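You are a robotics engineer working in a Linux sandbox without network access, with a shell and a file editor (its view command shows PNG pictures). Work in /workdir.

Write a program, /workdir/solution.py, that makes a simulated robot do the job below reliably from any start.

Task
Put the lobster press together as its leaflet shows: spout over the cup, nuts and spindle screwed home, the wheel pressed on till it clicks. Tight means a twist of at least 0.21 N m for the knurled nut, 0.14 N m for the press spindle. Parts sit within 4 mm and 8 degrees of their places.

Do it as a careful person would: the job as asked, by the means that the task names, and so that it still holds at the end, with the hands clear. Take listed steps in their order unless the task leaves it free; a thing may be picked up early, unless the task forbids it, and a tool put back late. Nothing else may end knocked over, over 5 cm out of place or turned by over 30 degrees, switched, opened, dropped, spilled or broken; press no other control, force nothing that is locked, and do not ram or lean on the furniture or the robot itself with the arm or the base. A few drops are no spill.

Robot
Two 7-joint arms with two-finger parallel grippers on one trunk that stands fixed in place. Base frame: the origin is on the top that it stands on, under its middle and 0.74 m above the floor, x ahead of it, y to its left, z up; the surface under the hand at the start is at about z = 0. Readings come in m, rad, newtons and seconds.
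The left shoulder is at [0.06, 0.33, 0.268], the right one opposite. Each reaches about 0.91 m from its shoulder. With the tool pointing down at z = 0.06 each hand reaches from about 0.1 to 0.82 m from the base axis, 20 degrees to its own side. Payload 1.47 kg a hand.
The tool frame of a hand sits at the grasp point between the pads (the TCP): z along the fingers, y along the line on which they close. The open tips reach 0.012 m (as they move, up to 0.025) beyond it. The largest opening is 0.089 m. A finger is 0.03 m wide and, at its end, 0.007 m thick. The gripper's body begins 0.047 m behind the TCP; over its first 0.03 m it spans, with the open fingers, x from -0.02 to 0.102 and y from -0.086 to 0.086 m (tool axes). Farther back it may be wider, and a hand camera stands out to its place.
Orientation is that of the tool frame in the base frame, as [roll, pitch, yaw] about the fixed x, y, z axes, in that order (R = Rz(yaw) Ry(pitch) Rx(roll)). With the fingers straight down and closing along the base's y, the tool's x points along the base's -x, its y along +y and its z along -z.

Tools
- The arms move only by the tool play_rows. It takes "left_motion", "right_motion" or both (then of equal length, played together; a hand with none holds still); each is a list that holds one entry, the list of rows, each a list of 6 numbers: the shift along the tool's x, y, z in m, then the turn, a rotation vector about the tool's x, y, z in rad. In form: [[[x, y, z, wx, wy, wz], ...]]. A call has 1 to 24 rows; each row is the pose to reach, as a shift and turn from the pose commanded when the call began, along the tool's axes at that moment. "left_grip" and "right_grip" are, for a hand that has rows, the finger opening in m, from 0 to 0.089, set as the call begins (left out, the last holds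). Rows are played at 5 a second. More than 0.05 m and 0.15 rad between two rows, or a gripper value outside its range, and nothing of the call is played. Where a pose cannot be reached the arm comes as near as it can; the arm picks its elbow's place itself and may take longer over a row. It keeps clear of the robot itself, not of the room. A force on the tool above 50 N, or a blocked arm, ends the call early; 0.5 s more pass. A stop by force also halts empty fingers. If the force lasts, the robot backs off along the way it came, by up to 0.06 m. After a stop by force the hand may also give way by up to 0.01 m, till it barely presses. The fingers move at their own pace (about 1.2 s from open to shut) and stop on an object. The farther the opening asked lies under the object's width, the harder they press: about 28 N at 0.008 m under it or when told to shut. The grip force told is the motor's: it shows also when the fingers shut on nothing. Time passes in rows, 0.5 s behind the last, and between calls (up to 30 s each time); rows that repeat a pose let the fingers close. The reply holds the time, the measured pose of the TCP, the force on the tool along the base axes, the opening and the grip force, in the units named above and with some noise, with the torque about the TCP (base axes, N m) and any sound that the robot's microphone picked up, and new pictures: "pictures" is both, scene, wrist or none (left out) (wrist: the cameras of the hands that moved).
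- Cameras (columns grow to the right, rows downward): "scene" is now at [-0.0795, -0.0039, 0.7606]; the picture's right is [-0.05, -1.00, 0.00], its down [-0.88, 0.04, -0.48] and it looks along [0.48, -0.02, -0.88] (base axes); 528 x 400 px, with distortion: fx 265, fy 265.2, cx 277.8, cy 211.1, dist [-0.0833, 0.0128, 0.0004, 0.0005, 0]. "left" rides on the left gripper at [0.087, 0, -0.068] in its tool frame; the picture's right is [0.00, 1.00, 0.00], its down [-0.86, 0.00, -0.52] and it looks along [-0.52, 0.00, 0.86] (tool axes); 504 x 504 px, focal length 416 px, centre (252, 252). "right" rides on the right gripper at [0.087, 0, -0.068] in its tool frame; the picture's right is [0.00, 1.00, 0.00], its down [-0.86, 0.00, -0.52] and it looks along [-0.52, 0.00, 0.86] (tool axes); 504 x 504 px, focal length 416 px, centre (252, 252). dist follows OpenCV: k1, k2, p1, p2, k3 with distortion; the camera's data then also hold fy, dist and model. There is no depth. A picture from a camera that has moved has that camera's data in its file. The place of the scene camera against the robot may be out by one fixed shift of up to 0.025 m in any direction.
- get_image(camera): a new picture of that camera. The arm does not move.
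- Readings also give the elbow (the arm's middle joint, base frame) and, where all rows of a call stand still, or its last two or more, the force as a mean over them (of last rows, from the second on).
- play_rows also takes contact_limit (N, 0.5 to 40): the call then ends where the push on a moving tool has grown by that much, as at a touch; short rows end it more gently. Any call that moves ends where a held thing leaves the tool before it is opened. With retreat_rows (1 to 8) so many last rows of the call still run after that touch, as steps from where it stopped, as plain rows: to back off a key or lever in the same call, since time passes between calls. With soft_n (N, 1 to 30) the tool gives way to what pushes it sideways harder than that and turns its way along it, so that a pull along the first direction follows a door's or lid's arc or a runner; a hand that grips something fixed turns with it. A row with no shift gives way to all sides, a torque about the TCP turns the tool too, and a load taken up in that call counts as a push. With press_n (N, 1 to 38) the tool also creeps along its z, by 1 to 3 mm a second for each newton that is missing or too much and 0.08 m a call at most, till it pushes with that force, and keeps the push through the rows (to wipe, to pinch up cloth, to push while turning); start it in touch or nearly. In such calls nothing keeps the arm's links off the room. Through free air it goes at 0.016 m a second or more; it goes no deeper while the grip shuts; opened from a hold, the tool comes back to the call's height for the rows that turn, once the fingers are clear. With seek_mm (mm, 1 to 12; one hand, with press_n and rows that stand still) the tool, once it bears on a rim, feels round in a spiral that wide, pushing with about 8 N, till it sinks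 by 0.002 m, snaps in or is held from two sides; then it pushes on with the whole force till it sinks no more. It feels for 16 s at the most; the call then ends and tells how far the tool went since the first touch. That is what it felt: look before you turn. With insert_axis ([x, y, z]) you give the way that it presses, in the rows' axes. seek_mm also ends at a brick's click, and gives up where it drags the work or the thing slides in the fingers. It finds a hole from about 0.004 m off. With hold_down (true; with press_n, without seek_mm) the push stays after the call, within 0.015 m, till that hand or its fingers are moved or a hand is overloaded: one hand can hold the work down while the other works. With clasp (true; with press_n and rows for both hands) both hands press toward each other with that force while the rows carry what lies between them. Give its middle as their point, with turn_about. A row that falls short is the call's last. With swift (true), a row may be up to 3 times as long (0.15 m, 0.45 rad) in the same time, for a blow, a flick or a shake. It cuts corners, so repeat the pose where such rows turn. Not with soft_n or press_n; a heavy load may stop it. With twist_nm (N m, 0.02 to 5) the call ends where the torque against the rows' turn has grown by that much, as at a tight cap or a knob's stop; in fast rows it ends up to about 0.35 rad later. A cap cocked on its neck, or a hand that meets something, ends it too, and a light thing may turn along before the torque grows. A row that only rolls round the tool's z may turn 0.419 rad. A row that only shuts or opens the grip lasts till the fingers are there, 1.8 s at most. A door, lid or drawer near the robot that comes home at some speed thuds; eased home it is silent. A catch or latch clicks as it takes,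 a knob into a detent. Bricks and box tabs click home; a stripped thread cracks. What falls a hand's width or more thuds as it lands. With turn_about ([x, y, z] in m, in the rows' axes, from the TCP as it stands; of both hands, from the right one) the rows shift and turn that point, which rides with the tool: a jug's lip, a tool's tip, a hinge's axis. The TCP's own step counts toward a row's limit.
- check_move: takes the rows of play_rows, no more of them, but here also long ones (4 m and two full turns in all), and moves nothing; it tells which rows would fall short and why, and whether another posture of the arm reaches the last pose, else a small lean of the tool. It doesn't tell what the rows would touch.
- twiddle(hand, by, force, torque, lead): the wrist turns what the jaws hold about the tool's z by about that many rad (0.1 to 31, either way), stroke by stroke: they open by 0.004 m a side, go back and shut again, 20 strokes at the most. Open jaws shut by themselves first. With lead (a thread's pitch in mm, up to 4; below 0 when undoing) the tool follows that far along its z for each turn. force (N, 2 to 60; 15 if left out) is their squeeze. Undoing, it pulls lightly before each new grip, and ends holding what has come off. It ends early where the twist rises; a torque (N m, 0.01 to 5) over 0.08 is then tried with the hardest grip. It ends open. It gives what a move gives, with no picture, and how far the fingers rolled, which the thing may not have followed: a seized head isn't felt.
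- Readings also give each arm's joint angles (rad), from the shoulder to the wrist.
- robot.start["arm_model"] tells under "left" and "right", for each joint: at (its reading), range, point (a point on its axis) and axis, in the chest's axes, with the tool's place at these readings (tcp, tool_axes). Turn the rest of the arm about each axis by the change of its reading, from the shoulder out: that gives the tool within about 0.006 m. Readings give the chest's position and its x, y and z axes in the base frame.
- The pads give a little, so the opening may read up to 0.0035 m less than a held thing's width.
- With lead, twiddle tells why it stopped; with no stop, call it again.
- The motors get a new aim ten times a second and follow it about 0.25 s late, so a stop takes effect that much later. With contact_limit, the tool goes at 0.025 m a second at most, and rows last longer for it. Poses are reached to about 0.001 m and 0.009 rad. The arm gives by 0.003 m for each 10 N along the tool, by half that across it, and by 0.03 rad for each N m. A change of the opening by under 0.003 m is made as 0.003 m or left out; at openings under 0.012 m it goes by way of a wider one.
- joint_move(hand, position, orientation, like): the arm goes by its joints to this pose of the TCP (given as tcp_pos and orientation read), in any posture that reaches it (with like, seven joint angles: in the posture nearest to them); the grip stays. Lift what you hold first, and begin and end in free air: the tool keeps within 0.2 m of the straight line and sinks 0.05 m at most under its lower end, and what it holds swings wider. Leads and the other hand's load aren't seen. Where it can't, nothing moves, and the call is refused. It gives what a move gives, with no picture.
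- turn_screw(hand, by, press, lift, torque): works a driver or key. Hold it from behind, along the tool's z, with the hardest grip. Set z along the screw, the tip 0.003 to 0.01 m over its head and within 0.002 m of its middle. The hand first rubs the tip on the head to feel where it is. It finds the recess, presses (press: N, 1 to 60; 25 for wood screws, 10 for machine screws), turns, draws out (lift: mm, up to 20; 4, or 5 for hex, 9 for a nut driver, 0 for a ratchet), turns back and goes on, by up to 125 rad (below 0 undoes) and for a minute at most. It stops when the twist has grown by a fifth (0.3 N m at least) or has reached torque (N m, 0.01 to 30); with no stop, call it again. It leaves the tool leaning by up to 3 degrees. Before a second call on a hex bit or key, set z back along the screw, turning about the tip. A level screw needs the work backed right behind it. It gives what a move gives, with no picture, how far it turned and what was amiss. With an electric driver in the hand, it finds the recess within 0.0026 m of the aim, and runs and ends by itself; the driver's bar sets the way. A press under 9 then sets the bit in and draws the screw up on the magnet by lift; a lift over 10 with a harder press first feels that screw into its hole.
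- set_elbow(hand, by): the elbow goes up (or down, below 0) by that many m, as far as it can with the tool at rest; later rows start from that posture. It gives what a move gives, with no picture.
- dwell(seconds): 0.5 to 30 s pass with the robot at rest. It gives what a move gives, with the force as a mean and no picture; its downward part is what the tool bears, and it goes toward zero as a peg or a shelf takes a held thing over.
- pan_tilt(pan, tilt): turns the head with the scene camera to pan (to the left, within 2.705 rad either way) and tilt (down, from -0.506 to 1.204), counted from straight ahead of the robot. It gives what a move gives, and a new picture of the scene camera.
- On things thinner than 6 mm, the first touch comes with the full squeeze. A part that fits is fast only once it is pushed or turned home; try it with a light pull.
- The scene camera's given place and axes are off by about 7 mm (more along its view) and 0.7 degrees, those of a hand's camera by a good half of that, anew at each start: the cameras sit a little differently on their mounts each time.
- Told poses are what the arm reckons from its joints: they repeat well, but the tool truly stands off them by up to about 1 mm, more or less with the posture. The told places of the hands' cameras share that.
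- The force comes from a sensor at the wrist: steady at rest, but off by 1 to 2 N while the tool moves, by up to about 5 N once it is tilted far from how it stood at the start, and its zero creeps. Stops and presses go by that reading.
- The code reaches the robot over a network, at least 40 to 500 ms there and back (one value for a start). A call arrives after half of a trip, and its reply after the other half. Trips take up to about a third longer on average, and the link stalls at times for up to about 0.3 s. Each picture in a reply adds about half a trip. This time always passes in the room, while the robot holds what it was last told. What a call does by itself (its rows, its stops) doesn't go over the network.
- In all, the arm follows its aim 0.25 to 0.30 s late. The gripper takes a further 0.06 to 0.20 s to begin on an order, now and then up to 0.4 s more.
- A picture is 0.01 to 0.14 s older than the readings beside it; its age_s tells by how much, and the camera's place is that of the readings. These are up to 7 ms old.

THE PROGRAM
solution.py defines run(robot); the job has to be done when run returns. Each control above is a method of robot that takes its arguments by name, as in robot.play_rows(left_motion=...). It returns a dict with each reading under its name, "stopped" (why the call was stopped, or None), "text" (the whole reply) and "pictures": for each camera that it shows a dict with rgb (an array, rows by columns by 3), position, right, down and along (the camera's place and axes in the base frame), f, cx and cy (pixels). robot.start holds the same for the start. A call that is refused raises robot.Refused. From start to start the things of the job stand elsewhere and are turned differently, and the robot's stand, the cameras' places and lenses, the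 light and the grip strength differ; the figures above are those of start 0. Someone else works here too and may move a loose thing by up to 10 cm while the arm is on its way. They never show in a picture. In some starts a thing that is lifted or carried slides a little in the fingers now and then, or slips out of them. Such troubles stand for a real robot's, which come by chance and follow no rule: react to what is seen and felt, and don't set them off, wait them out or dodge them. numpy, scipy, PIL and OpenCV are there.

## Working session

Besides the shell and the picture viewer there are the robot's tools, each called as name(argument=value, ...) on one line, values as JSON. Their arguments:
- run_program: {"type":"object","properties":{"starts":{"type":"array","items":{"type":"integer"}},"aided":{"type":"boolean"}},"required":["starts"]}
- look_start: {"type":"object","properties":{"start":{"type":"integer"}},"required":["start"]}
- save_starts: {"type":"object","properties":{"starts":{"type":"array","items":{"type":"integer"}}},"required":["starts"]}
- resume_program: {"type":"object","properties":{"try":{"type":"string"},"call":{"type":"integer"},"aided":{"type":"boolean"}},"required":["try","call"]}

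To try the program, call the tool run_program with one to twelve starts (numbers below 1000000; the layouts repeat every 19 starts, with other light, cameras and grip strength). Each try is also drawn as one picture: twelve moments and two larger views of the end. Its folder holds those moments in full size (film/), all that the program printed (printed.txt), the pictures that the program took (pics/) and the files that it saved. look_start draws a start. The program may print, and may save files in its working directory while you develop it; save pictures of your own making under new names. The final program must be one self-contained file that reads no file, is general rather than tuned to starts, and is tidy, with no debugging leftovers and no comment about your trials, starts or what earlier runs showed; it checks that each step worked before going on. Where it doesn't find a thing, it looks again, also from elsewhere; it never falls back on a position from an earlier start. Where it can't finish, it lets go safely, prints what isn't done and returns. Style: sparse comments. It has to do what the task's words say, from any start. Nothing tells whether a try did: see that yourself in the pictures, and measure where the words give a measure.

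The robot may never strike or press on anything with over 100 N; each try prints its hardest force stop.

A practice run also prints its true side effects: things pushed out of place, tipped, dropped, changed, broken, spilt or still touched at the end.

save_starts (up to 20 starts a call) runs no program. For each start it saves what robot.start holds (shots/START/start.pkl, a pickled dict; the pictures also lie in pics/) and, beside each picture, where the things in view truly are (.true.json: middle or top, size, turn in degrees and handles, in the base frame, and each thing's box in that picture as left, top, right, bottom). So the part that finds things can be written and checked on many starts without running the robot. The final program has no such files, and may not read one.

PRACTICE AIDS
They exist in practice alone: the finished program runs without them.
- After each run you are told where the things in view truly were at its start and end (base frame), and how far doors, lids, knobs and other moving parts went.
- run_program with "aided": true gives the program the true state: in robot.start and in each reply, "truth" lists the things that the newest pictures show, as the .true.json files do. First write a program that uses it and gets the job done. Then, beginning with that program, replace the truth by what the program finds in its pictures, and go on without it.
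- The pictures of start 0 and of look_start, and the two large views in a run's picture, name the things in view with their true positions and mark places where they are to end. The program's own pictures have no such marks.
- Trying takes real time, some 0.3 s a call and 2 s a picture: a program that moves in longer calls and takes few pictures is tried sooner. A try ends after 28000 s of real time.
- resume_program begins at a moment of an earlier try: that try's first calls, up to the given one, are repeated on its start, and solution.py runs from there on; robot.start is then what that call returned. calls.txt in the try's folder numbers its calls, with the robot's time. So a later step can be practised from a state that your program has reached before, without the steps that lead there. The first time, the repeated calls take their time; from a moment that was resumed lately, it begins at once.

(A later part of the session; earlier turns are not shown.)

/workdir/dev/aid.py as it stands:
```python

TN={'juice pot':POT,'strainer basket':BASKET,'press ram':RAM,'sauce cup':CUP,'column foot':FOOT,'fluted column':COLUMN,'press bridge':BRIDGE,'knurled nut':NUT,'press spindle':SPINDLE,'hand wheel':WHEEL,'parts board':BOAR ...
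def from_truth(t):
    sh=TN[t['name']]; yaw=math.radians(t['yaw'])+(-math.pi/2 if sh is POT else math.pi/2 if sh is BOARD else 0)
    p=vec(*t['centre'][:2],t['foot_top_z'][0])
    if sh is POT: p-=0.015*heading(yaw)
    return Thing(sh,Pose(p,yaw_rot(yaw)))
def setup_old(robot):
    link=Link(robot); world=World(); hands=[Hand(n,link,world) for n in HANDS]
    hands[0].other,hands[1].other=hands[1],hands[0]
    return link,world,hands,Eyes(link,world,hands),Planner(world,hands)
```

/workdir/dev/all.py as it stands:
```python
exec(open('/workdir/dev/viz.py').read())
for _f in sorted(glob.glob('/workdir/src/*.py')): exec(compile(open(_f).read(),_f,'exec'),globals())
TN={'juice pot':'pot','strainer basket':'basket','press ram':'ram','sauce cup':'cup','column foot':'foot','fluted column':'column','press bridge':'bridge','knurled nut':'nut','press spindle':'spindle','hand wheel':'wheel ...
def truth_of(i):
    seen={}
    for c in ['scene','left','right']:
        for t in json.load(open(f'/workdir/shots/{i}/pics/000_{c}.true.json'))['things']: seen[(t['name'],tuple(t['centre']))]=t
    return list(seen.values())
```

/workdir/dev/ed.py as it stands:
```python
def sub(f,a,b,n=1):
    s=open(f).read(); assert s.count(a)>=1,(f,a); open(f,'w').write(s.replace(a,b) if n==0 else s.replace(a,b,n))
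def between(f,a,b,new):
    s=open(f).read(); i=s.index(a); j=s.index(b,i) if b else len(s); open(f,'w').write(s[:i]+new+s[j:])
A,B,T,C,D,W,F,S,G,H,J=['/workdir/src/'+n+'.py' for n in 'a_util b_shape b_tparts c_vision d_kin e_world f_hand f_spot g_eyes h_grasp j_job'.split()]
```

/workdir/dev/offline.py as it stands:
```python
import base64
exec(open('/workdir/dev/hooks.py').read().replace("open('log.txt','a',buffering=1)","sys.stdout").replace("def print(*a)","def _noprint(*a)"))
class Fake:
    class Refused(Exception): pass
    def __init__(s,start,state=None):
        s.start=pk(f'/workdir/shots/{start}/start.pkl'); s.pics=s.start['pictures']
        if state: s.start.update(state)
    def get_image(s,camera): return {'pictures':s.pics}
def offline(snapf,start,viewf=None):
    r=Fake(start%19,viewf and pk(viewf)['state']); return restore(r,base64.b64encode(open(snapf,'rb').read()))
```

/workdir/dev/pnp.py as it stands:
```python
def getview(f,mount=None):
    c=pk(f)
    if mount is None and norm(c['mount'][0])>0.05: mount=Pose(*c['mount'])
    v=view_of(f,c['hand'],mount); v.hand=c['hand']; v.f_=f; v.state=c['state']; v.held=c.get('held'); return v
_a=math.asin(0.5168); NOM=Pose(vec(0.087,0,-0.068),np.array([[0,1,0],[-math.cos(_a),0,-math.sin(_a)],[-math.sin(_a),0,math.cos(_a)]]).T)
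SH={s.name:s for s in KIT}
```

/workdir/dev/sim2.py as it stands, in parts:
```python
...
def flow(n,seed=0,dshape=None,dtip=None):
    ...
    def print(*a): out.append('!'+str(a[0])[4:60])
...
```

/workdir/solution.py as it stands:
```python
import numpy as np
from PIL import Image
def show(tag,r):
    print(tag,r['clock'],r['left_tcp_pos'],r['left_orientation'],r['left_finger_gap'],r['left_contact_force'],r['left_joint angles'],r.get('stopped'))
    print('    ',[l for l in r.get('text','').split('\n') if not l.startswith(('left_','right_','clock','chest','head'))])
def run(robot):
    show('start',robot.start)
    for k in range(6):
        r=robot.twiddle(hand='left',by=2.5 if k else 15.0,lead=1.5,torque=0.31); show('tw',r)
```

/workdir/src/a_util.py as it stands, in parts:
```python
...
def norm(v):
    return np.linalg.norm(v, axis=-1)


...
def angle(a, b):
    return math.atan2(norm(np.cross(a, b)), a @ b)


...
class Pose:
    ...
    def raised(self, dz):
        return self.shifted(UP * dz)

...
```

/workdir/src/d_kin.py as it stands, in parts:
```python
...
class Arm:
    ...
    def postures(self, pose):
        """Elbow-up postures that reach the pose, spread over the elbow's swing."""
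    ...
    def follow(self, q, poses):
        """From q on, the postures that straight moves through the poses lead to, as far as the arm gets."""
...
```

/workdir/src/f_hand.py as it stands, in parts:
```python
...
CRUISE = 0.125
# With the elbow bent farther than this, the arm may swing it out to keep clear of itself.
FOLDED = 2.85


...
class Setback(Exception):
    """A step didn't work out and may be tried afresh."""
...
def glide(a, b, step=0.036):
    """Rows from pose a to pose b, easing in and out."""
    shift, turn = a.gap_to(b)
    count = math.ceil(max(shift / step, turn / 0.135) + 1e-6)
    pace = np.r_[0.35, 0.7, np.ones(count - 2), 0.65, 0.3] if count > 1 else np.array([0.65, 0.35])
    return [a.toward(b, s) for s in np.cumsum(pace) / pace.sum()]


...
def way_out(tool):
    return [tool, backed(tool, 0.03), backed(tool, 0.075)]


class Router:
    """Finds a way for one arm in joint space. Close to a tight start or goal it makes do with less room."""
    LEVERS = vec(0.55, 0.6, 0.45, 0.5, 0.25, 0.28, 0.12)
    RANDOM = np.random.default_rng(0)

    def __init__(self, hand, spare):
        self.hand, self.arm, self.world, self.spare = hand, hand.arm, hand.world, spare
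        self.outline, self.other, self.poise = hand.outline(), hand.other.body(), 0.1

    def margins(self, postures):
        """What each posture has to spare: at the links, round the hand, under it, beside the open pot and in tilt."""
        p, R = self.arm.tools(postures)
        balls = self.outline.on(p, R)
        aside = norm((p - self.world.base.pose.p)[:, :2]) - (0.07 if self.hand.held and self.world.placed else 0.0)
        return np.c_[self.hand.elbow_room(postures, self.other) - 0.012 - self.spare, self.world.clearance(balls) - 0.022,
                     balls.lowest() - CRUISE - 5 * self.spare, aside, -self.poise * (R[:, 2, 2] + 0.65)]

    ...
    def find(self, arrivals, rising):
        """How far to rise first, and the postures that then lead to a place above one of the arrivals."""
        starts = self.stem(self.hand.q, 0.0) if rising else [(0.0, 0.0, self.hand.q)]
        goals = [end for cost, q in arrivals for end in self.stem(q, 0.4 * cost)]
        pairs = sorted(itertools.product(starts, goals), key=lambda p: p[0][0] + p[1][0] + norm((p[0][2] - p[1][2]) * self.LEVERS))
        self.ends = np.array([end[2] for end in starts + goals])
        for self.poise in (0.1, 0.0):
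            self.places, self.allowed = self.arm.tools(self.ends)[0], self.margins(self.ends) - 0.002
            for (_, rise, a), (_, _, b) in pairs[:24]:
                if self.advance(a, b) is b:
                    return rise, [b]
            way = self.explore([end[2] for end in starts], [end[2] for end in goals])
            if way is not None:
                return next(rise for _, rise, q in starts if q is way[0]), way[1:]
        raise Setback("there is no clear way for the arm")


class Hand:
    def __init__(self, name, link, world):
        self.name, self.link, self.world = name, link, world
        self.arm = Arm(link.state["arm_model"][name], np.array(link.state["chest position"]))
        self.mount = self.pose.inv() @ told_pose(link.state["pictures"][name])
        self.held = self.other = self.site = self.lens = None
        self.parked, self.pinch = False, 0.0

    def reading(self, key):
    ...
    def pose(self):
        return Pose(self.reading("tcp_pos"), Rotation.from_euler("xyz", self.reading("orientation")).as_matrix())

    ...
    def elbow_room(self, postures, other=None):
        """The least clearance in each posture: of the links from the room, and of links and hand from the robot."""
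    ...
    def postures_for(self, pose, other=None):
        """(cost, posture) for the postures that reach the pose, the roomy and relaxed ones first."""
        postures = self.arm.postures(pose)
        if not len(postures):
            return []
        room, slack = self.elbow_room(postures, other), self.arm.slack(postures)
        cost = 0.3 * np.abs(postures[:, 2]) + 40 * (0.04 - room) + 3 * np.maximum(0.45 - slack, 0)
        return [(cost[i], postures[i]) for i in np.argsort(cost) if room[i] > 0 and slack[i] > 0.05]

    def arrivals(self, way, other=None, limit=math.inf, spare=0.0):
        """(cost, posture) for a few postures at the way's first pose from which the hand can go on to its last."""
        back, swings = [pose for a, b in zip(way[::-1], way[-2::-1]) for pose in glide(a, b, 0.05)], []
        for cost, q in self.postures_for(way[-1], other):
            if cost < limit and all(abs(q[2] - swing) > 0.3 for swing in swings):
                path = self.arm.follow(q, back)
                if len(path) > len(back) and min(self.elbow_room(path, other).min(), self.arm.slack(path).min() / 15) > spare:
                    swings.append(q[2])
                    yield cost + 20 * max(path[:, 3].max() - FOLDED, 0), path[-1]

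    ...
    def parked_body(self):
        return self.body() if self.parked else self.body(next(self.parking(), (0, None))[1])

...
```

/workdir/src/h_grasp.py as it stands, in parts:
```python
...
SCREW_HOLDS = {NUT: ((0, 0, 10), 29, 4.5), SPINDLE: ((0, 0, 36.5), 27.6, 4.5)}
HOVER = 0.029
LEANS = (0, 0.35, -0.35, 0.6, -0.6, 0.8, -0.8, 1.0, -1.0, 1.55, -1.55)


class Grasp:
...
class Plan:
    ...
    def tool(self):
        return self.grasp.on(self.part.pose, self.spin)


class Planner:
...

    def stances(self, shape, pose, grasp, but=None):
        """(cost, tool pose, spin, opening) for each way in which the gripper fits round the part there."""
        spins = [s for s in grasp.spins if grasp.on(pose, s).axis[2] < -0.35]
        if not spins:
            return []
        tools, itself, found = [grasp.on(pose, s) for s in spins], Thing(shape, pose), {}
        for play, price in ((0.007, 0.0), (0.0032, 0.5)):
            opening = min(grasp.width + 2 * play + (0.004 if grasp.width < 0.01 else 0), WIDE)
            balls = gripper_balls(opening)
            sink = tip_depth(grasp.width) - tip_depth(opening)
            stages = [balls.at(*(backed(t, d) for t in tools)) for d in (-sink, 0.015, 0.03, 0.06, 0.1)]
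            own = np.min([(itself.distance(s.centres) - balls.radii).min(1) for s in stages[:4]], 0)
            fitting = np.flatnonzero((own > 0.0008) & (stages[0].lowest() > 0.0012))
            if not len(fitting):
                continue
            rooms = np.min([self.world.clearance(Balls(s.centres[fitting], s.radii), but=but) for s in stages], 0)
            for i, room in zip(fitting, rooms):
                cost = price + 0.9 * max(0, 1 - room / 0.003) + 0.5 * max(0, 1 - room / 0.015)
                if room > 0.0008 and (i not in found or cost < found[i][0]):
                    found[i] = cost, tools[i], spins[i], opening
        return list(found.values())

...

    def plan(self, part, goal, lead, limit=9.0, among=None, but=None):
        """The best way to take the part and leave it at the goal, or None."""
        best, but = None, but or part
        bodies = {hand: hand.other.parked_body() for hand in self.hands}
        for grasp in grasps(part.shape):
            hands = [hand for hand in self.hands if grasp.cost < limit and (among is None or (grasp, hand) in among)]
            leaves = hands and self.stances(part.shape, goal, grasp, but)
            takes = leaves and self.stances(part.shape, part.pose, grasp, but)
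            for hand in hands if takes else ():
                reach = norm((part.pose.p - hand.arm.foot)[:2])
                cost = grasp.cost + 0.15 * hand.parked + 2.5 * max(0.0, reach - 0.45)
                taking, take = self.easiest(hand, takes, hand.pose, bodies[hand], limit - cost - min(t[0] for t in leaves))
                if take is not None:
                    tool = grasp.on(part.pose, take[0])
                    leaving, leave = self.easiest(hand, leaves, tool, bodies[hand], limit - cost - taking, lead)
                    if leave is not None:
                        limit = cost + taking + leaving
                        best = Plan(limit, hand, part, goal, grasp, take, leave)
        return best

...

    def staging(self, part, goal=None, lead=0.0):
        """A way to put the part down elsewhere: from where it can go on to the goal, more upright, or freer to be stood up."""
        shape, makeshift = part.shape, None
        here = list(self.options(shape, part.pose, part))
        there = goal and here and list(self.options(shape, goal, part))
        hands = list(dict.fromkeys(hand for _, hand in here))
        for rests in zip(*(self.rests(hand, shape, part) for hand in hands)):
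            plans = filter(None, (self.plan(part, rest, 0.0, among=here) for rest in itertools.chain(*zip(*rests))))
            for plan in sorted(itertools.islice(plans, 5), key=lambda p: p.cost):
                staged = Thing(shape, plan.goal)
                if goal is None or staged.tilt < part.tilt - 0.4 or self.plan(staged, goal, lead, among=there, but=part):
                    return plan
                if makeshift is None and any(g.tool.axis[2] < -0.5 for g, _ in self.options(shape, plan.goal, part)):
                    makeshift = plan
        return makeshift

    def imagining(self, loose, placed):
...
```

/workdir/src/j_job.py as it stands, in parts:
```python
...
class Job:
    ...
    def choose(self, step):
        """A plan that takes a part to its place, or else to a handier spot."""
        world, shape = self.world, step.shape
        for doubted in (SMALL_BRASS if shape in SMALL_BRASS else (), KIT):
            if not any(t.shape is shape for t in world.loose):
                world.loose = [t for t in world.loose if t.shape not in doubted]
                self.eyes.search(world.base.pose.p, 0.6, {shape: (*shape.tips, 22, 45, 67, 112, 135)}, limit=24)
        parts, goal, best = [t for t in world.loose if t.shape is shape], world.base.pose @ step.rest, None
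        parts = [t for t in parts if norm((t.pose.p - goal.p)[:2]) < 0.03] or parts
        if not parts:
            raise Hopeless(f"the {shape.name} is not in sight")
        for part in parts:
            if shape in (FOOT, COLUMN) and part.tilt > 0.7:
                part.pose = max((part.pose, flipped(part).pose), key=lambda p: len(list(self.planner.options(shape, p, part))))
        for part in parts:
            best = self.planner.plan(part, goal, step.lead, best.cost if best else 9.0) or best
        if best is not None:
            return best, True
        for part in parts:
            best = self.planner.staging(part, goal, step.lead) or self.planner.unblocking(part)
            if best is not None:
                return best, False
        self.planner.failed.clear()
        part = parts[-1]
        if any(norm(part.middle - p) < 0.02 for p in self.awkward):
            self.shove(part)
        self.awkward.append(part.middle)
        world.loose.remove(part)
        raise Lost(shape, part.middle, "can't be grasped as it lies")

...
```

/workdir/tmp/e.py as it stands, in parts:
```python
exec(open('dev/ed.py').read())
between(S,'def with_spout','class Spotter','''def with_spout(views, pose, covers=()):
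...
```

```bash
cd /workdir && python - <<'E'
exec(open('dev/ed.py').read())
sub(F,"yield cost + 20 * max(path[:, 3].max() - FOLDED, 0), path[-1]","yield cost + 20 * max(path[:, 3].max() - FOLDED, 0) + 4 * max(np.ptp(path[:, 2]) - 0.4, 0), path[-1]")
E
cat > tmp/t57.py <<'E'
import sys; sys.argv=['x']
exec(open('/workdir/dev/data.py').read())
def case(run,view):
    d='/workdir/runs/'+run; c=pk(d+f'/v{view:03d}.pkl'); snaps=[f for f in sorted(glob.glob(d+'/s[0-9]*.pkl')) if int(f[-7:-4])<c['call']]
    job,more=offline(snaps[-1],int(run.split('start')[1])%19); call=int(snaps[-1][-7:-4])
    prev=[pk(f) for f in sorted(glob.glob(d+'/v*.pkl'))]; prev=[p for p in prev if p['call']<=call][-1]; job.link.state.update(prev['state'])
    step=next(s for s in STEPS if s not in job.done)
    plan,direct=job.choose(step); h=plan.hand; end=plan.grasp.on(plan.goal,plan.end_spin)
    print(run,step.shape.name,f"{h.name} {plan.cost:.2f} {direct} lean {angle(plan.grasp.tool.axis,-UP):.1f}",flush=True)
    way=[end.raised(step.lead+HOVER),*way_out(end)]
    for c,q in itertools.islice(h.arrivals(way,h.other.parked_body()),3):
        path=h.arm.follow(q,[p for a,b in zip(way,way[1:]) for p in glide(a,b,0.05)]); print('    ',round(c,2),'swing',path[:,2].min().round(2),path[:,2].max().round(2),'q4',path[:,3].max().round(2),'q6',path[:,5].min().round(2),'room',(h.elbow_room(path,h.other.parked_body()).min()*1000).round())
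for a in (('031_start74',33),('028_start57',29),('031_start93',36),('027_start45',36),('028_start60',35),('031_start87',34),('027_start18',32)): case(*a)
E
python tmp/t57.py
```

```text
031_start74 foot left 4.50 True lean 0.6
     0.0 swing -0.01 -0.0 q4 1.75 q6 1.22 room 40.0
     0.12 swing 0.37 0.42 q4 1.73 q6 1.32 room 40.0
     0.12 swing -0.44 -0.39 q4 1.76 q6 1.16 room 40.0
028_start57 foot left 3.58 True lean 0.6
     0.16 swing -0.08 0.01 q4 2.76 q6 0.51 room 40.0
     0.23 swing 0.35 0.44 q4 2.75 q6 0.51 room 40.0
     0.31 swing 0.67 1.02 q4 2.73 q6 0.5 room 40.0
031_start93 foot left 4.36 True lean 0.6
     0.09 swing -0.02 0.0 q4 1.86 q6 1.13 room 30.0
     0.21 swing 0.36 0.42 q4 1.84 q6 1.23 room 30.0
     0.21 swing -0.43 -0.39 q4 1.87 q6 1.05 room 30.0
027_start45 foot right 3.98 True lean 0.6
     0.15 swing -0.08 0.01 q4 2.76 q6 0.5 room 40.0
     0.23 swing 0.36 0.44 q4 2.75 q6 0.5 room 40.0
     0.3 swing 0.67 1.02 q4 2.73 q6 0.49 room 40.0
028_start60 ram left 5.99 True lean 0.8
     0.0 swing 0.0 0.01 q4 1.82 q6 1.51 room 21.0
     0.12 swing 0.39 0.42 q4 1.83 q6 1.44 room 21.0
     0.12 swing -0.4 -0.38 q4 1.8 q6 1.59 room 21.0
031_start87 foot right 3.72 True lean 0.6
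     0.06 swing 0.14 0.21 q4 2.57 q6 0.18 room 6.0
     0.18 swing 0.62 0.74 q4 2.56 q6 0.07 room 36.0
     0.36 swing 0.97 1.95 q4 2.6 q6 -0.44 room -2.0
027_start18 foot left 3.52 True lean 0.6
     0.0 swing -0.2 0.11 q4 2.63 q6 0.06 room 40.0
     0.12 swing 0.35 0.71 q4 2.59 q6 0.01 room 40.0
     0.12 swing -0.89 -0.18 q4 2.65 q6 0.01 room 40.0
```

```bash
cd /workdir && (timeout 570 python dev/sim2.py 0 1 2 3 4 5 6 7 8 9 > tmp/s1.txt 2>&1 &) ; timeout 570 python dev/sim2.py 10 11 12 13 14 15 16 17 18 > tmp/s2.txt 2>&1; sleep 20; cat tmp/s1.txt tmp/s2.txt
```

```text
0 0 ok |  | cpu 21
1 0 ok |  | cpu 19
2 0 ok | nut r2.1 foot r0.8 !foot: the foot had to be set down elsewhere first. foot r3.3 l0.6 10s; | cpu 45
3 0 ok |  | cpu 19
4 0 ok |  | cpu 27
5 0 ok | foot r0.5 l0.3 !foot: the foot had to be set down elsewhere first. foot r3.4 l0.6 9s; | cpu 34
6 0 ok | foot r2.3 !foot: the foot had to be set down elsewhere first. foot l3.4 l0.6 9s; | cpu 24
7 0 ok |  | cpu 13
8 0 ok | foot l3.2 cup l3.2 l0.8 12s; brid r4.7 l0.8 3s; | cpu 33
9 0 ok | foot l5.2 l0.4 | cpu 27
10 0 ok | foot r0.7 !foot: the foot had to be set down elsewhere first. foot l3.5 l0.6 10s; | cpu 29
11 0 ok |  | cpu 26
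12 0 ok | cup l3.1 l0.6 9s; foot r4.2 l0.6 !foot: the foot had to be set down elsewhere first. foot l5.9 l0.8 23s; nut r3.5 l1.0 <rrt fail> !nut: there is no clear way for the arm. !nut: there is no clear way for the arm. !nut: there is no clear way for the arm. !nut: there is no clear way for the arm. !nut: there is no clear way for the arm. !nut: there is no clear way for the arm. !nut: there is no clear way for the arm. !nut: there is no clear way for the arm. !nut: there is no clear way for the arm. !nut: there is no clear way for the arm. !nut: there is no clear way for the arm. !nut: there is no clear way for the arm. !nut: there is no clear way for the arm. nut r0.1 74s; | cpu 124
13 0 ok | brid l1.0 <rrt fail> 2s; | cpu 28
14 0 ok | cup l3.1 l0.6 8s; | cpu 22
15 0 ok |  | cpu 19
16 0 ok | foot r1.8 !foot: the foot had to be set down elsewhere first. foot l3.4 l0.6 10s; | cpu 34
17 0 ok | whee r0.6 !nut: the wheel had to be set down elsewhere first. nut r3.9 l0.7 9s; | cpu 33
18 0 ok |  | cpu 14
```

```bash
cd /workdir && grep "^12 " tmp/sim2_a.txt | cut -c1-400; cat > tmp/t58.py <<'E'
import sys; sys.argv=['x']
exec(open('/workdir/dev/sim2.py').read())
class Stop(Exception): pass
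_find=Router.find; KEEP={}
def find(self,arrivals,rising):
    try: return _find(self,arrivals,rising)
    except Setback:
        KEEP.update(r=self,arr=arrivals,rising=rising); raise Stop
Router.find=find
try: flow(12)
except Stop: pass
print=_print
r=KEEP['r']; h=r.hand; print(h.name,h.held and h.held.shape.name,h.pose.p,h.pose.axis,h.q.round(2),KEEP['rising'])
np.set_printoptions(precision=3,suppress=True,linewidth=150)
print(r.ends); print(r.margins(r.ends)*1000); print(r.places)
path=h.arm.follow(h.q,[h.pose.raised(0.02*i) for i in range(1,14)]); print(np.c_[path,r.margins(path)*1000])
E
timeout 500 python tmp/t58.py
```

```text
12 11 FAIL the bridge could not be put in place | foot r3.1 l0.8 !foot: DROP0 [ -33. -454.]. 6s; foot r5.0 l0.6 SHORT !foot: doesn't go into its place. foot l6.6 l0.6 5s; colu l0.6 !column: is no longer where it was. colu l0.7 1s; brid r3.6 l0.6 !bridge: DROP90 [ -91. -239.]. !bridge: can't be grasped where it seems to be. !bridge: is not in sight. | cpu 23
12 12 ok | foot r5.4 l0.6 SHORT !foot: doesn't go into its place. foot l6.6 l0.6 5s; colu l0.5 !column: is no longer where it was. colu r0.3 1s; brid r3.5 l0.6 !bridge: DROP0 [-110. -251.]. brid r3.1 l0.6 !bridge: is no longer where it was. brid l1.1 2s; nut l1.2 !nut: DROP0 [ -41. -186.]. nut l0.7 5s; | cpu 33
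12 13 ok | cup l2.6 l0.6 !cup: DROP180 [-227.  177.]. cup l3.2 l1.0 !cup: DROP180 [-235.   84.]. cup r3.9 l1.0 <rrt fail> !cup: there is no clear way for the arm. cup l4.6 l1.0 !cup: the cup had to be set down elsewhere first. cup l7.8 l0.6 37s; foot r5.4 l0.6 !foot: is no longer where it was. foot r5.5 l0.6 SHORT !foot: doesn't go into its place. foot l6.6 l0.6 !foot: is no longer where it was. f
right None [ 0.47386825 -0.40092452  0.41      ] [ 5.66312313e-16  1.65431029e-17 -1.00000000e+00] [-0.17 -0.16 -0.    1.69  0.    1.61  1.37] True
[[-0.17  -0.161 -0.     1.692  0.     1.611  1.372]
 [-0.17  -0.085  0.     1.429  0.     1.797  1.372]
 [-0.17   0.142  0.     0.874  0.     2.125  1.372]
 [-0.17   0.317  0.     0.521  0.     2.304  1.372]
 [-2.165  0.841 -1.806  2.635  0.158  1.653  2.275]
 [-2.088  0.897 -1.986  2.563  0.05   1.807  2.193]
 [-2.063  0.928 -2.151  2.42  -0.095  1.98   2.078]
 [-2.082  0.903 -2.256  2.231 -0.238  2.127  1.962]
 [ 2.699 -0.103 -0.4    2.658 -0.29   1.565  3.001]]
[[ 28.     18.    261.91  446.217   0.   ]
 [ 28.     18.    321.908 446.217   0.   ]
 [ 28.     18.    401.91  446.217   0.   ]
 [ 28.     18.    421.905 446.216   0.   ]
 [ 27.586  18.     13.899 327.996  -0.   ]
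 [ 11.189  16.793  73.899 327.996  -0.   ]
 [  5.915  11.465 153.899 327.996  -0.   ]
 [  9.528   8.543 233.9   327.996  -0.   ]
 [-11.276  18.    -26.1   327.996  -0.   ]]
[[ 0.474 -0.401  0.41 ]
 [ 0.474 -0.401  0.47 ]
 [ 0.474 -0.401  0.55 ]
 [ 0.474 -0.401  0.57 ]
 [ 0.027 -0.196  0.164]
 [ 0.027 -0.196  0.224]
 [ 0.027 -0.196  0.304]
 [ 0.027 -0.196  0.384]
 [ 0.027 -0.196  0.124]]
[[ -0.17   -0.161  -0.      1.692   0.      1.611   1.372  28.     18.    261.91  446.217   0.   ]
 [ -0.17   -0.141   0.      1.611   0.      1.671   1.372  28.     18.    281.909 446.217   0.   ]
 [ -0.17   -0.115   0.      1.524   0.      1.733   1.372  28.     18.    301.909 446.217   0.   ]
 [ -0.17   -0.085   0.      1.429   0.      1.797   1.372  28.     18.    321.908 446.217   0.   ]
 [ -0.17   -0.047   0.      1.323   0.      1.866   1.372  28.     18.    341.907 446.216   0.   ]
 [ -0.17   -0.      0.      1.202   0.      1.94    1.372  28.     18.    361.904 446.216   0.   ]
 [ -0.17    0.059   0.      1.059   0.      2.023   1.372  28.     18.    381.896 446.213   0.   ]
 [ -0.17    0.142   0.      0.874   0.      2.125   1.372  28.     18.    401.91  446.217   0.   ]
 [ -0.17    0.317   0.      0.521   0.      2.304   1.372  28.     18.    421.905 446.216   0.   ]]
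```

```bash
cd /workdir && for d in runs/0[12]*_start{12,31,50,69}; do [ -f $d/log.txt ] && echo $d && grep -E "^==|!!" $d/log.txt | cut -c1-120 | tail -14; done; grep -n "^12 0" tmp/*.txt | cut -c1-300
```

```text
runs/021_start12
!! The column: no clear way for the arm. # 178
!! The column: no clear way for the arm. # 179
!! The column: no clear way for the arm. # 180
!! The column: no clear way for the arm. # 181
!! The column: no clear way for the arm. # 182
!! The column: no clear way for the arm. # 183
!! The column: no clear way for the arm. # 184
!! The column: no clear way for the arm. # 185
!! The column: no clear way for the arm. # 186
!! The column: no clear way for the arm. # 187
!! The column: no clear way for the arm. # 188
!! The column: no clear way for the arm. # 189
!! Giving up: the column could not be put in place. # 189
!! Not done: column, column, bridge, nut, nut, spindle, wheel. # 191
runs/023_start12
!! The foot: it is out of reach. # 229
== foot right cost 6.019 lean 0.6 True # 238
!! The foot: it is out of reach. # 248
== foot right cost 8.019 lean 0.6 True # 259
!! The foot: it is out of reach. # 269
!! The foot: can't be grasped where it seems to be. # 279
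== foot right cost 3.996 lean 0.6 True # 285
!! The foot: it is out of reach. # 294
== foot right cost 5.907 lean 0.6 True # 303
!! The foot: it is out of reach. # 313
== foot right cost 7.906 lean 0.6 True # 322
!! The foot: it is out of reach. # 332
!! Giving up: the foot could not be put in place. # 332
!! Not done: foot, column, column, bridge, nut, nut, spindle, wheel. # 343
runs/024_start12
== cup left cost 2.793 lean 0.6 True # 31
== pot right cost 1.035 lean 0.0 True # 53
== basket left cost 0.569 lean 0.0 True # 78
== ram left cost 2.084 lean 0.6 True # 102
== foot right cost 3.394 lean 0.8 True # 125
== foot right cost 4.998 lean 0.6 True # 153
== column right cost 0.321 lean 0.0 True # 181
== column right cost 0.549 lean 0.0 True # 209
== bridge right cost 3.147 lean 0.6 True # 231
== nut left cost 1.315 lean 0.0 True # 256
== nut right cost 2.51 lean 0.6 True # 295
== spindle left cost 0.286 lean 0.0 True # 335
== wheel right cost 0.33 lean 0.0 True # 378
!! The press is put together. # 414
runs/028_start69
!! The column: there is no clear way for the arm. # 191
== column left cost 0.659 lean 0.0 True # 191
!! The column: there is no clear way for the arm. # 191
== column right cost 0.552 lean 0.0 True # 191
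!! The column: there is no clear way for the arm. # 191
== column right cost 0.655 lean 0.0 True # 191
!! The column: there is no clear way for the arm. # 191
== column right cost 0.584 lean 0.0 True # 191
!! The column: there is no clear way for the arm. # 191
== column right cost 0.585 lean 0.0 True # 191
!! The column: there is no clear way for the arm. # 191
!! Giving up: the column could not be put in place. # 191
!! The right arm: there is no clear way for the arm. # 191
!! Not done: column, column, bridge, nut, nut, spindle, wheel. # 191
tmp/s2.txt:3:12 0 ok | cup l3.1 l0.6 9s; foot r4.2 l0.6 !foot: the foot had to be set down elsewhere first. foot l5.9 l0.8 23s; nut r3.5 l1.0 <rrt fail> !nut: there is no clear way for the arm. !nut: there is no clear way for the arm. !nut: there is no clear way for the arm. !nut: there is no clear 
```

```bash
cd /workdir && python - <<'E'
exec(open('dev/ed.py').read())
sub(F,"# With the elbow bent farther than this, the arm may swing it out to keep clear of itself.\nFOLDED = 2.85\n","")
sub(F,"yield cost + 20 * max(path[:, 3].max() - FOLDED, 0) + 4 * max(np.ptp(path[:, 2]) - 0.4, 0), path[-1]","yield cost + waywardness(path), path[-1]")
sub(F,"class Router:",'''def waywardness(path):
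    """The cost of a path on which the arm may swing its elbow out, as it does when folded up with the wrist straight."""
    folded = path[:, 3] - 2.8 - 0.17 * np.abs(path[:, 5])
    return 20 * max(folded.max(), 0) + 4 * max(np.ptp(path[:, 2]) - 0.4, 0)


class Router:''')
sub(F,"""        raise Setback("there is no clear way for the arm")""","""        self.hand.dead_ends += [q for _, q in arrivals]
        raise Setback("there is no clear way for the arm")""")
sub(F,"        self.parked, self.pinch = False, 0.0\n","        self.parked, self.pinch, self.dead_ends = False, 0.0, []\n")
sub(F,"""        return [(cost[i], postures[i]) for i in np.argsort(cost) if room""","""        cost += sum(1.5 * (norm(((postures - q) * Router.LEVERS)[:, :4]) < 0.4) for q in self.dead_ends)
        return [(cost[i], postures[i]) for i in np.argsort(cost) if room""")
s=open(J).read().replace("self.planner.failed.clear()","self.planner.forget()"); open(J,'w').write(s)
sub(H,"    def stances(self","""    def forget(self):
        self.failed.clear()
        for hand in self.hands:
            hand.dead_ends.clear()

    def stances(self""")
E
python tmp/t57.py 2>&1 | grep -v "^  "; timeout 500 python dev/sim2.py 12 13 8 9
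```

```text
031_start74 foot left 4.50 True lean 0.6
028_start57 foot left 3.58 True lean 0.6
031_start93 foot left 4.36 True lean 0.6
027_start45 foot right 3.98 True lean 0.6
028_start60 ram left 5.99 True lean 0.8
031_start87 foot right 3.72 True lean 0.6
027_start18 foot left 3.52 True lean 0.6
12 0 ok | foot r8.8 l0.8 3s; | cpu 30
13 0 ok |  | cpu 28
8 0 ok | foot l3.2 | cpu 26
9 0 ok | foot l5.2 l0.4 | cpu 25
```

```bash
cd /workdir && python - <<'E'
exec(open('dev/ed.py').read())
sub(H,"def staging(self, part, goal=None, lead=0.0):","def staging(self, part, goal=None, lead=0.0, limit=DEAREST):")
sub(H,"self.plan(part, rest, 0.0, among=here)","self.plan(part, rest, 0.0, limit, here)")
sub(H,"self.plan(staged, goal, lead, among=there, but=part)","self.plan(staged, goal, lead, limit, there, part)")
sub(H,"        return makeshift\n","        return makeshift if limit == DEAREST else None\n")
sub(H,"def plan(self, part, goal, lead, limit=9.0,","def plan(self, part, goal, lead, limit=DEAREST,")
sub(H,"HOVER = 0.029\n","HOVER = 0.029\n# Costs: above the first a plan is awkward, above the second out of the question.\nDEAR, DEAREST = 6.0, 9.0\n")
sub(J,"""best.cost if best else 9.0) or best
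        if best is not None:
            return best, True
""","""best.cost if best else DEAREST) or best
        if best is not None:
            detour = best.cost > DEAR and self.planner.staging(best.part, goal, step.lead, best.cost - 1.5)
            return detour or best, not detour
""")
E
(timeout 570 python dev/sim2.py 0 1 2 3 4 5 6 7 8 9 > tmp/s1.txt 2>&1 &) ; timeout 570 python dev/sim2.py 12 10 11 13 14 15 16 17 18 > tmp/s2.txt 2>&1; sleep 20; cat tmp/s1.txt tmp/s2.txt
```

```text
0 0 ok |  | cpu 17
1 0 ok |  | cpu 16
2 0 ok | nut r2.1 foot r0.8 !foot: the foot had to be set down elsewhere first. foot r3.3 l0.6 8s; | cpu 31
3 0 ok |  | cpu 17
4 0 ok |  | cpu 25
5 0 ok | foot r0.5 l0.3 !foot: the foot had to be set down elsewhere first. foot r3.4 l0.6 10s; | cpu 33
6 0 ok | foot r2.3 !foot: the foot had to be set down elsewhere first. foot l3.4 l0.6 11s; | cpu 26
7 0 ok |  | cpu 12
8 0 ok | foot l3.2 | cpu 27
9 0 ok | foot l5.2 l0.4 | cpu 27
12 0 ok | foot r4.2 l0.6 !foot: the foot had to be set down elsewhere first. foot l5.9 l0.8 19s; | cpu 42
10 0 ok | foot l0.7 !foot: the foot had to be set down elsewhere first. foot l3.4 l0.6 8s; | cpu 22
11 0 ok |  | cpu 21
13 0 ok |  | cpu 26
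14 0 ok |  | cpu 23
15 0 ok |  | cpu 20
16 0 ok | foot r1.8 !foot: the foot had to be set down elsewhere first. foot l3.4 l0.6 10s; | cpu 34
17 0 ok | whee r0.6 !nut: the wheel had to be set down elsewhere first. nut r3.9 l0.7 10s; | cpu 31
18 0 ok |  | cpu 15
```

```bash
cd /workdir && ls && wc -l src/*.py && cat dev/build.sh && cat dev/hooks.py && cat tmp/lg.sh
```

```text
dev
pics
runs
shots
solution.py
src
start0
tmp
   107 src/a_util.py
   238 src/b_shape.py
    78 src/b_tparts.py
   240 src/c_vision.py
    98 src/d_kin.py
    90 src/e_world.py
   366 src/f_hand.py
   207 src/f_spot.py
   286 src/g_eyes.py
   249 src/h_grasp.py
   400 src/j_job.py
  2359 total
#!/bin/bash
# usage: build.sh [extra files]
cd /workdir; cat src/*.py "$@" > solution.py; python -c "import ast;ast.parse(open('solution.py').read())"; wc -l solution.py


# ---- dev hooks
import pickle, time
_T0=time.process_time()
def _r(x): return np.round(x,4 if np.abs(x).max(initial=0)<1 else 1).tolist() if isinstance(x,np.ndarray) else (round(float(x),3) if isinstance(x,(float,np.floating)) else x)
_LOG=open('log.txt','a',buffering=1)
def log(*a): _print(*[_r(x) for x in a],file=_LOG)
_print=print
def print(*a): _print(*a,'#',_c[0]); log('!!',*a,'#',_c[0])
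_look=Hand.look; _n=[0]
def _look2(self,*a,**k):
    v=_look(self,*a,**k); st=self.link.state; _n[0]+=1; v.n=_n[0]
    pickle.dump(dict(st['pictures'][self.name],truth=st.get('truth'),hand=self.name,mount=(self.mount.p,self.mount.R),call=_c[0],
        held=self.held and (self.held.shape.name,self.held.pose.p,self.held.pose.R),
        state={k:v for k,v in st.items() if k not in('pictures','truth')}),open(f'v{_n[0]:03d}.pkl','wb'))
    return v
Hand.look=_look2
_call=Link.call; _c=[0]
def _call2(self,control,**k):
    _c[0]+=1
    try: r=_call(self,control,**k)
    except Setback as e:
        log('  REFUSED',_c[0],control,str(e)[:150]); raise
    st=r.get('stopped')
    if (st and 'changed by as much' not in st and control!='twiddle') or r.get('heard'): log('  call',_c[0],control,'t',self.state['clock'],str(st)[:200],r.get('heard'))
    for l in extra(r.get('text','')):
        if 'out of reach' in l: log('  call',_c[0],l[:200])
    return r
Link.call=_call2
def note(hand,tag,end=None):
    s=hand.link.state; t=s.get('text','')
    log('   ',tag,'#',_c[0],'t',s['clock'],None if end is None else ((hand.pose.p-end.p)*1000).round(1),None if end is None else (rotvec(hand.pose.R@end.R.T)*1000).round(),'F',hand.reading('contact_force'),'gap',hand.gap*1000,[l[:16] if 'changed by as much' in l else l[:200] for l in extra(t)])
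def extra(t): return [l for l in t.split('\n') if not l.startswith(('left_','right_','clock','chest','head pan','left joints','right joints'))]
def snap(job,**more):
    w=job.world; P=lambda p:(p.p,p.R); T=lambda t:t and (t.shape.name,P(t.pose))
    pickle.dump(dict(arm=job.link.state['arm_model'],base=T(w.base),board=T(w.board),leaflet=T(w.leaflet),loose=[T(t) for t in w.loose],placed=[T(t) for t in w.placed],
      hands=[(P(h.mount),h.site and P(h.site),T(h.held),h.parked) for h in job.hands],more=more,
      seated={STEPS.index(s):w.placed.index(t) for s,t in job.seated.items()},done=[STEPS.index(s) for s in job.done]),open(f's{_c[0]:03d}.pkl','wb'))
def restore(robot,blob):
    import base64; d=pickle.loads(base64.b64decode(blob)); S={s.name:s for s in [*KIT,BASE,BOARD,LEAFLET]}; T=lambda t:t and Thing(S[t[0]],Pose(*t[1]))
    robot.start['arm_model']=d['arm']; robot.start['pictures']={h:robot.get_image(camera=h)['pictures'][h] for h in HANDS}
    job=Job(robot); w=job.world; w.base,w.board,w.leaflet=T(d['base']),T(d['board']),T(d['leaflet']); w.loose=[T(t) for t in d['loose']]; w.placed=[T(t) for t in d['placed']]
    for h,(m,s,held,p) in zip(job.hands,d['hands']):
        h.mount,h.site,h.held,h.parked=Pose(*m),s and Pose(*s),T(held),p
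        h.lens=View(robot.start['pictures'][h.name],h.pose@h.mount); h.lens.mount_on(h.pose,h.mount,WIDE); h.pinch=h.gap
    job.seated={STEPS[i]:w.placed[k] for i,k in d.get('seated',{}).items()}; job.done=[STEPS[i] for i in d.get('done',[])]
    return job,d['more']
_search=Eyes.search
def _search2(self,*a,**k):
    n0,t0=_n[0],time.process_time(); before=list(self.world.loose); _search(self,*a,**k)
    log('  search views',n0+1,_n[0],'cpu',time.process_time()-t0,'t',self.link.state['clock'],[(t.shape.name,_r(t.middle*1000),_r(t.tilt),_r(t.score)) for t in self.world.loose if t not in before],'missing',[s.name for s in KIT if self.world.missing(s)])
Eyes.search=_search2
_TN={'juice pot':'pot','strainer basket':'basket','press ram':'ram','sauce cup':'cup','column foot':'foot','fluted column':'column','press bridge':'bridge','knurled nut':'nut','press spindle':'spindle','hand wheel':'wheel'}
_check=Eyes.check_hold
def _check2(self,hand):
    before=hand.pose@hand.held.pose; _check(self,hand); T=[t for t in self.link.state.get('truth') or [] if _TN.get(t['name'])==hand.held.shape.name]
    if T:
        sh=hand.held.shape; now=hand.pose@hand.held.pose; mid=(sh.skin.min(0)+sh.skin.max(0))/2; t=min(T,key=lambda t:norm(vec(*t['centre'])-now(mid)))
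        log('   TRUE-before',(vec(*t['centre'])-before(mid))@hand.pose.R*1000,'TRUE-est',(vec(*t['centre'])-now(mid))@hand.pose.R*1000,'tilt true',t.get('tilt'),'est',round(math.degrees(angle(now.axis,UP)),1))
Eyes.check_hold=_check2
_swing=Hand.swing_to
def _swing2(self,q):
    r=_swing(self,q)
    if r or np.abs(self.q-q).max()>0.05: log('  swing',_c[0],r,(self.q-q))
    return r
Hand.swing_to=_swing2
_travel=Hand.travel
def _travel2(self,*a,**k):
    t0=time.process_time(); _travel(self,*a,**k); room=self.elbow_room(self.q[None])[0]
    if room<0.008 or time.process_time()-t0>4: log('  travel',_c[0],'room',room*1000,'cpu',time.process_time()-t0)
Hand.travel=_travel2
_look3=Hand.look
def _look4(self):
    before=self.pose; v=_look3(self); s,t=before.gap_to(self.pose)
    if s>0.0003 or t>0.002: log('  unsteady',v.n,s*1000,t*1000)
    return v
Hand.look=_look4
#!/bin/bash
# lg.sh run from to : log lines and calls
grep -v -E "inhand|TRUE|  swing [0-9]+ None" runs/$1/log.txt | cut -c1-${4:-210} | sed -n "$2,$3p"
```

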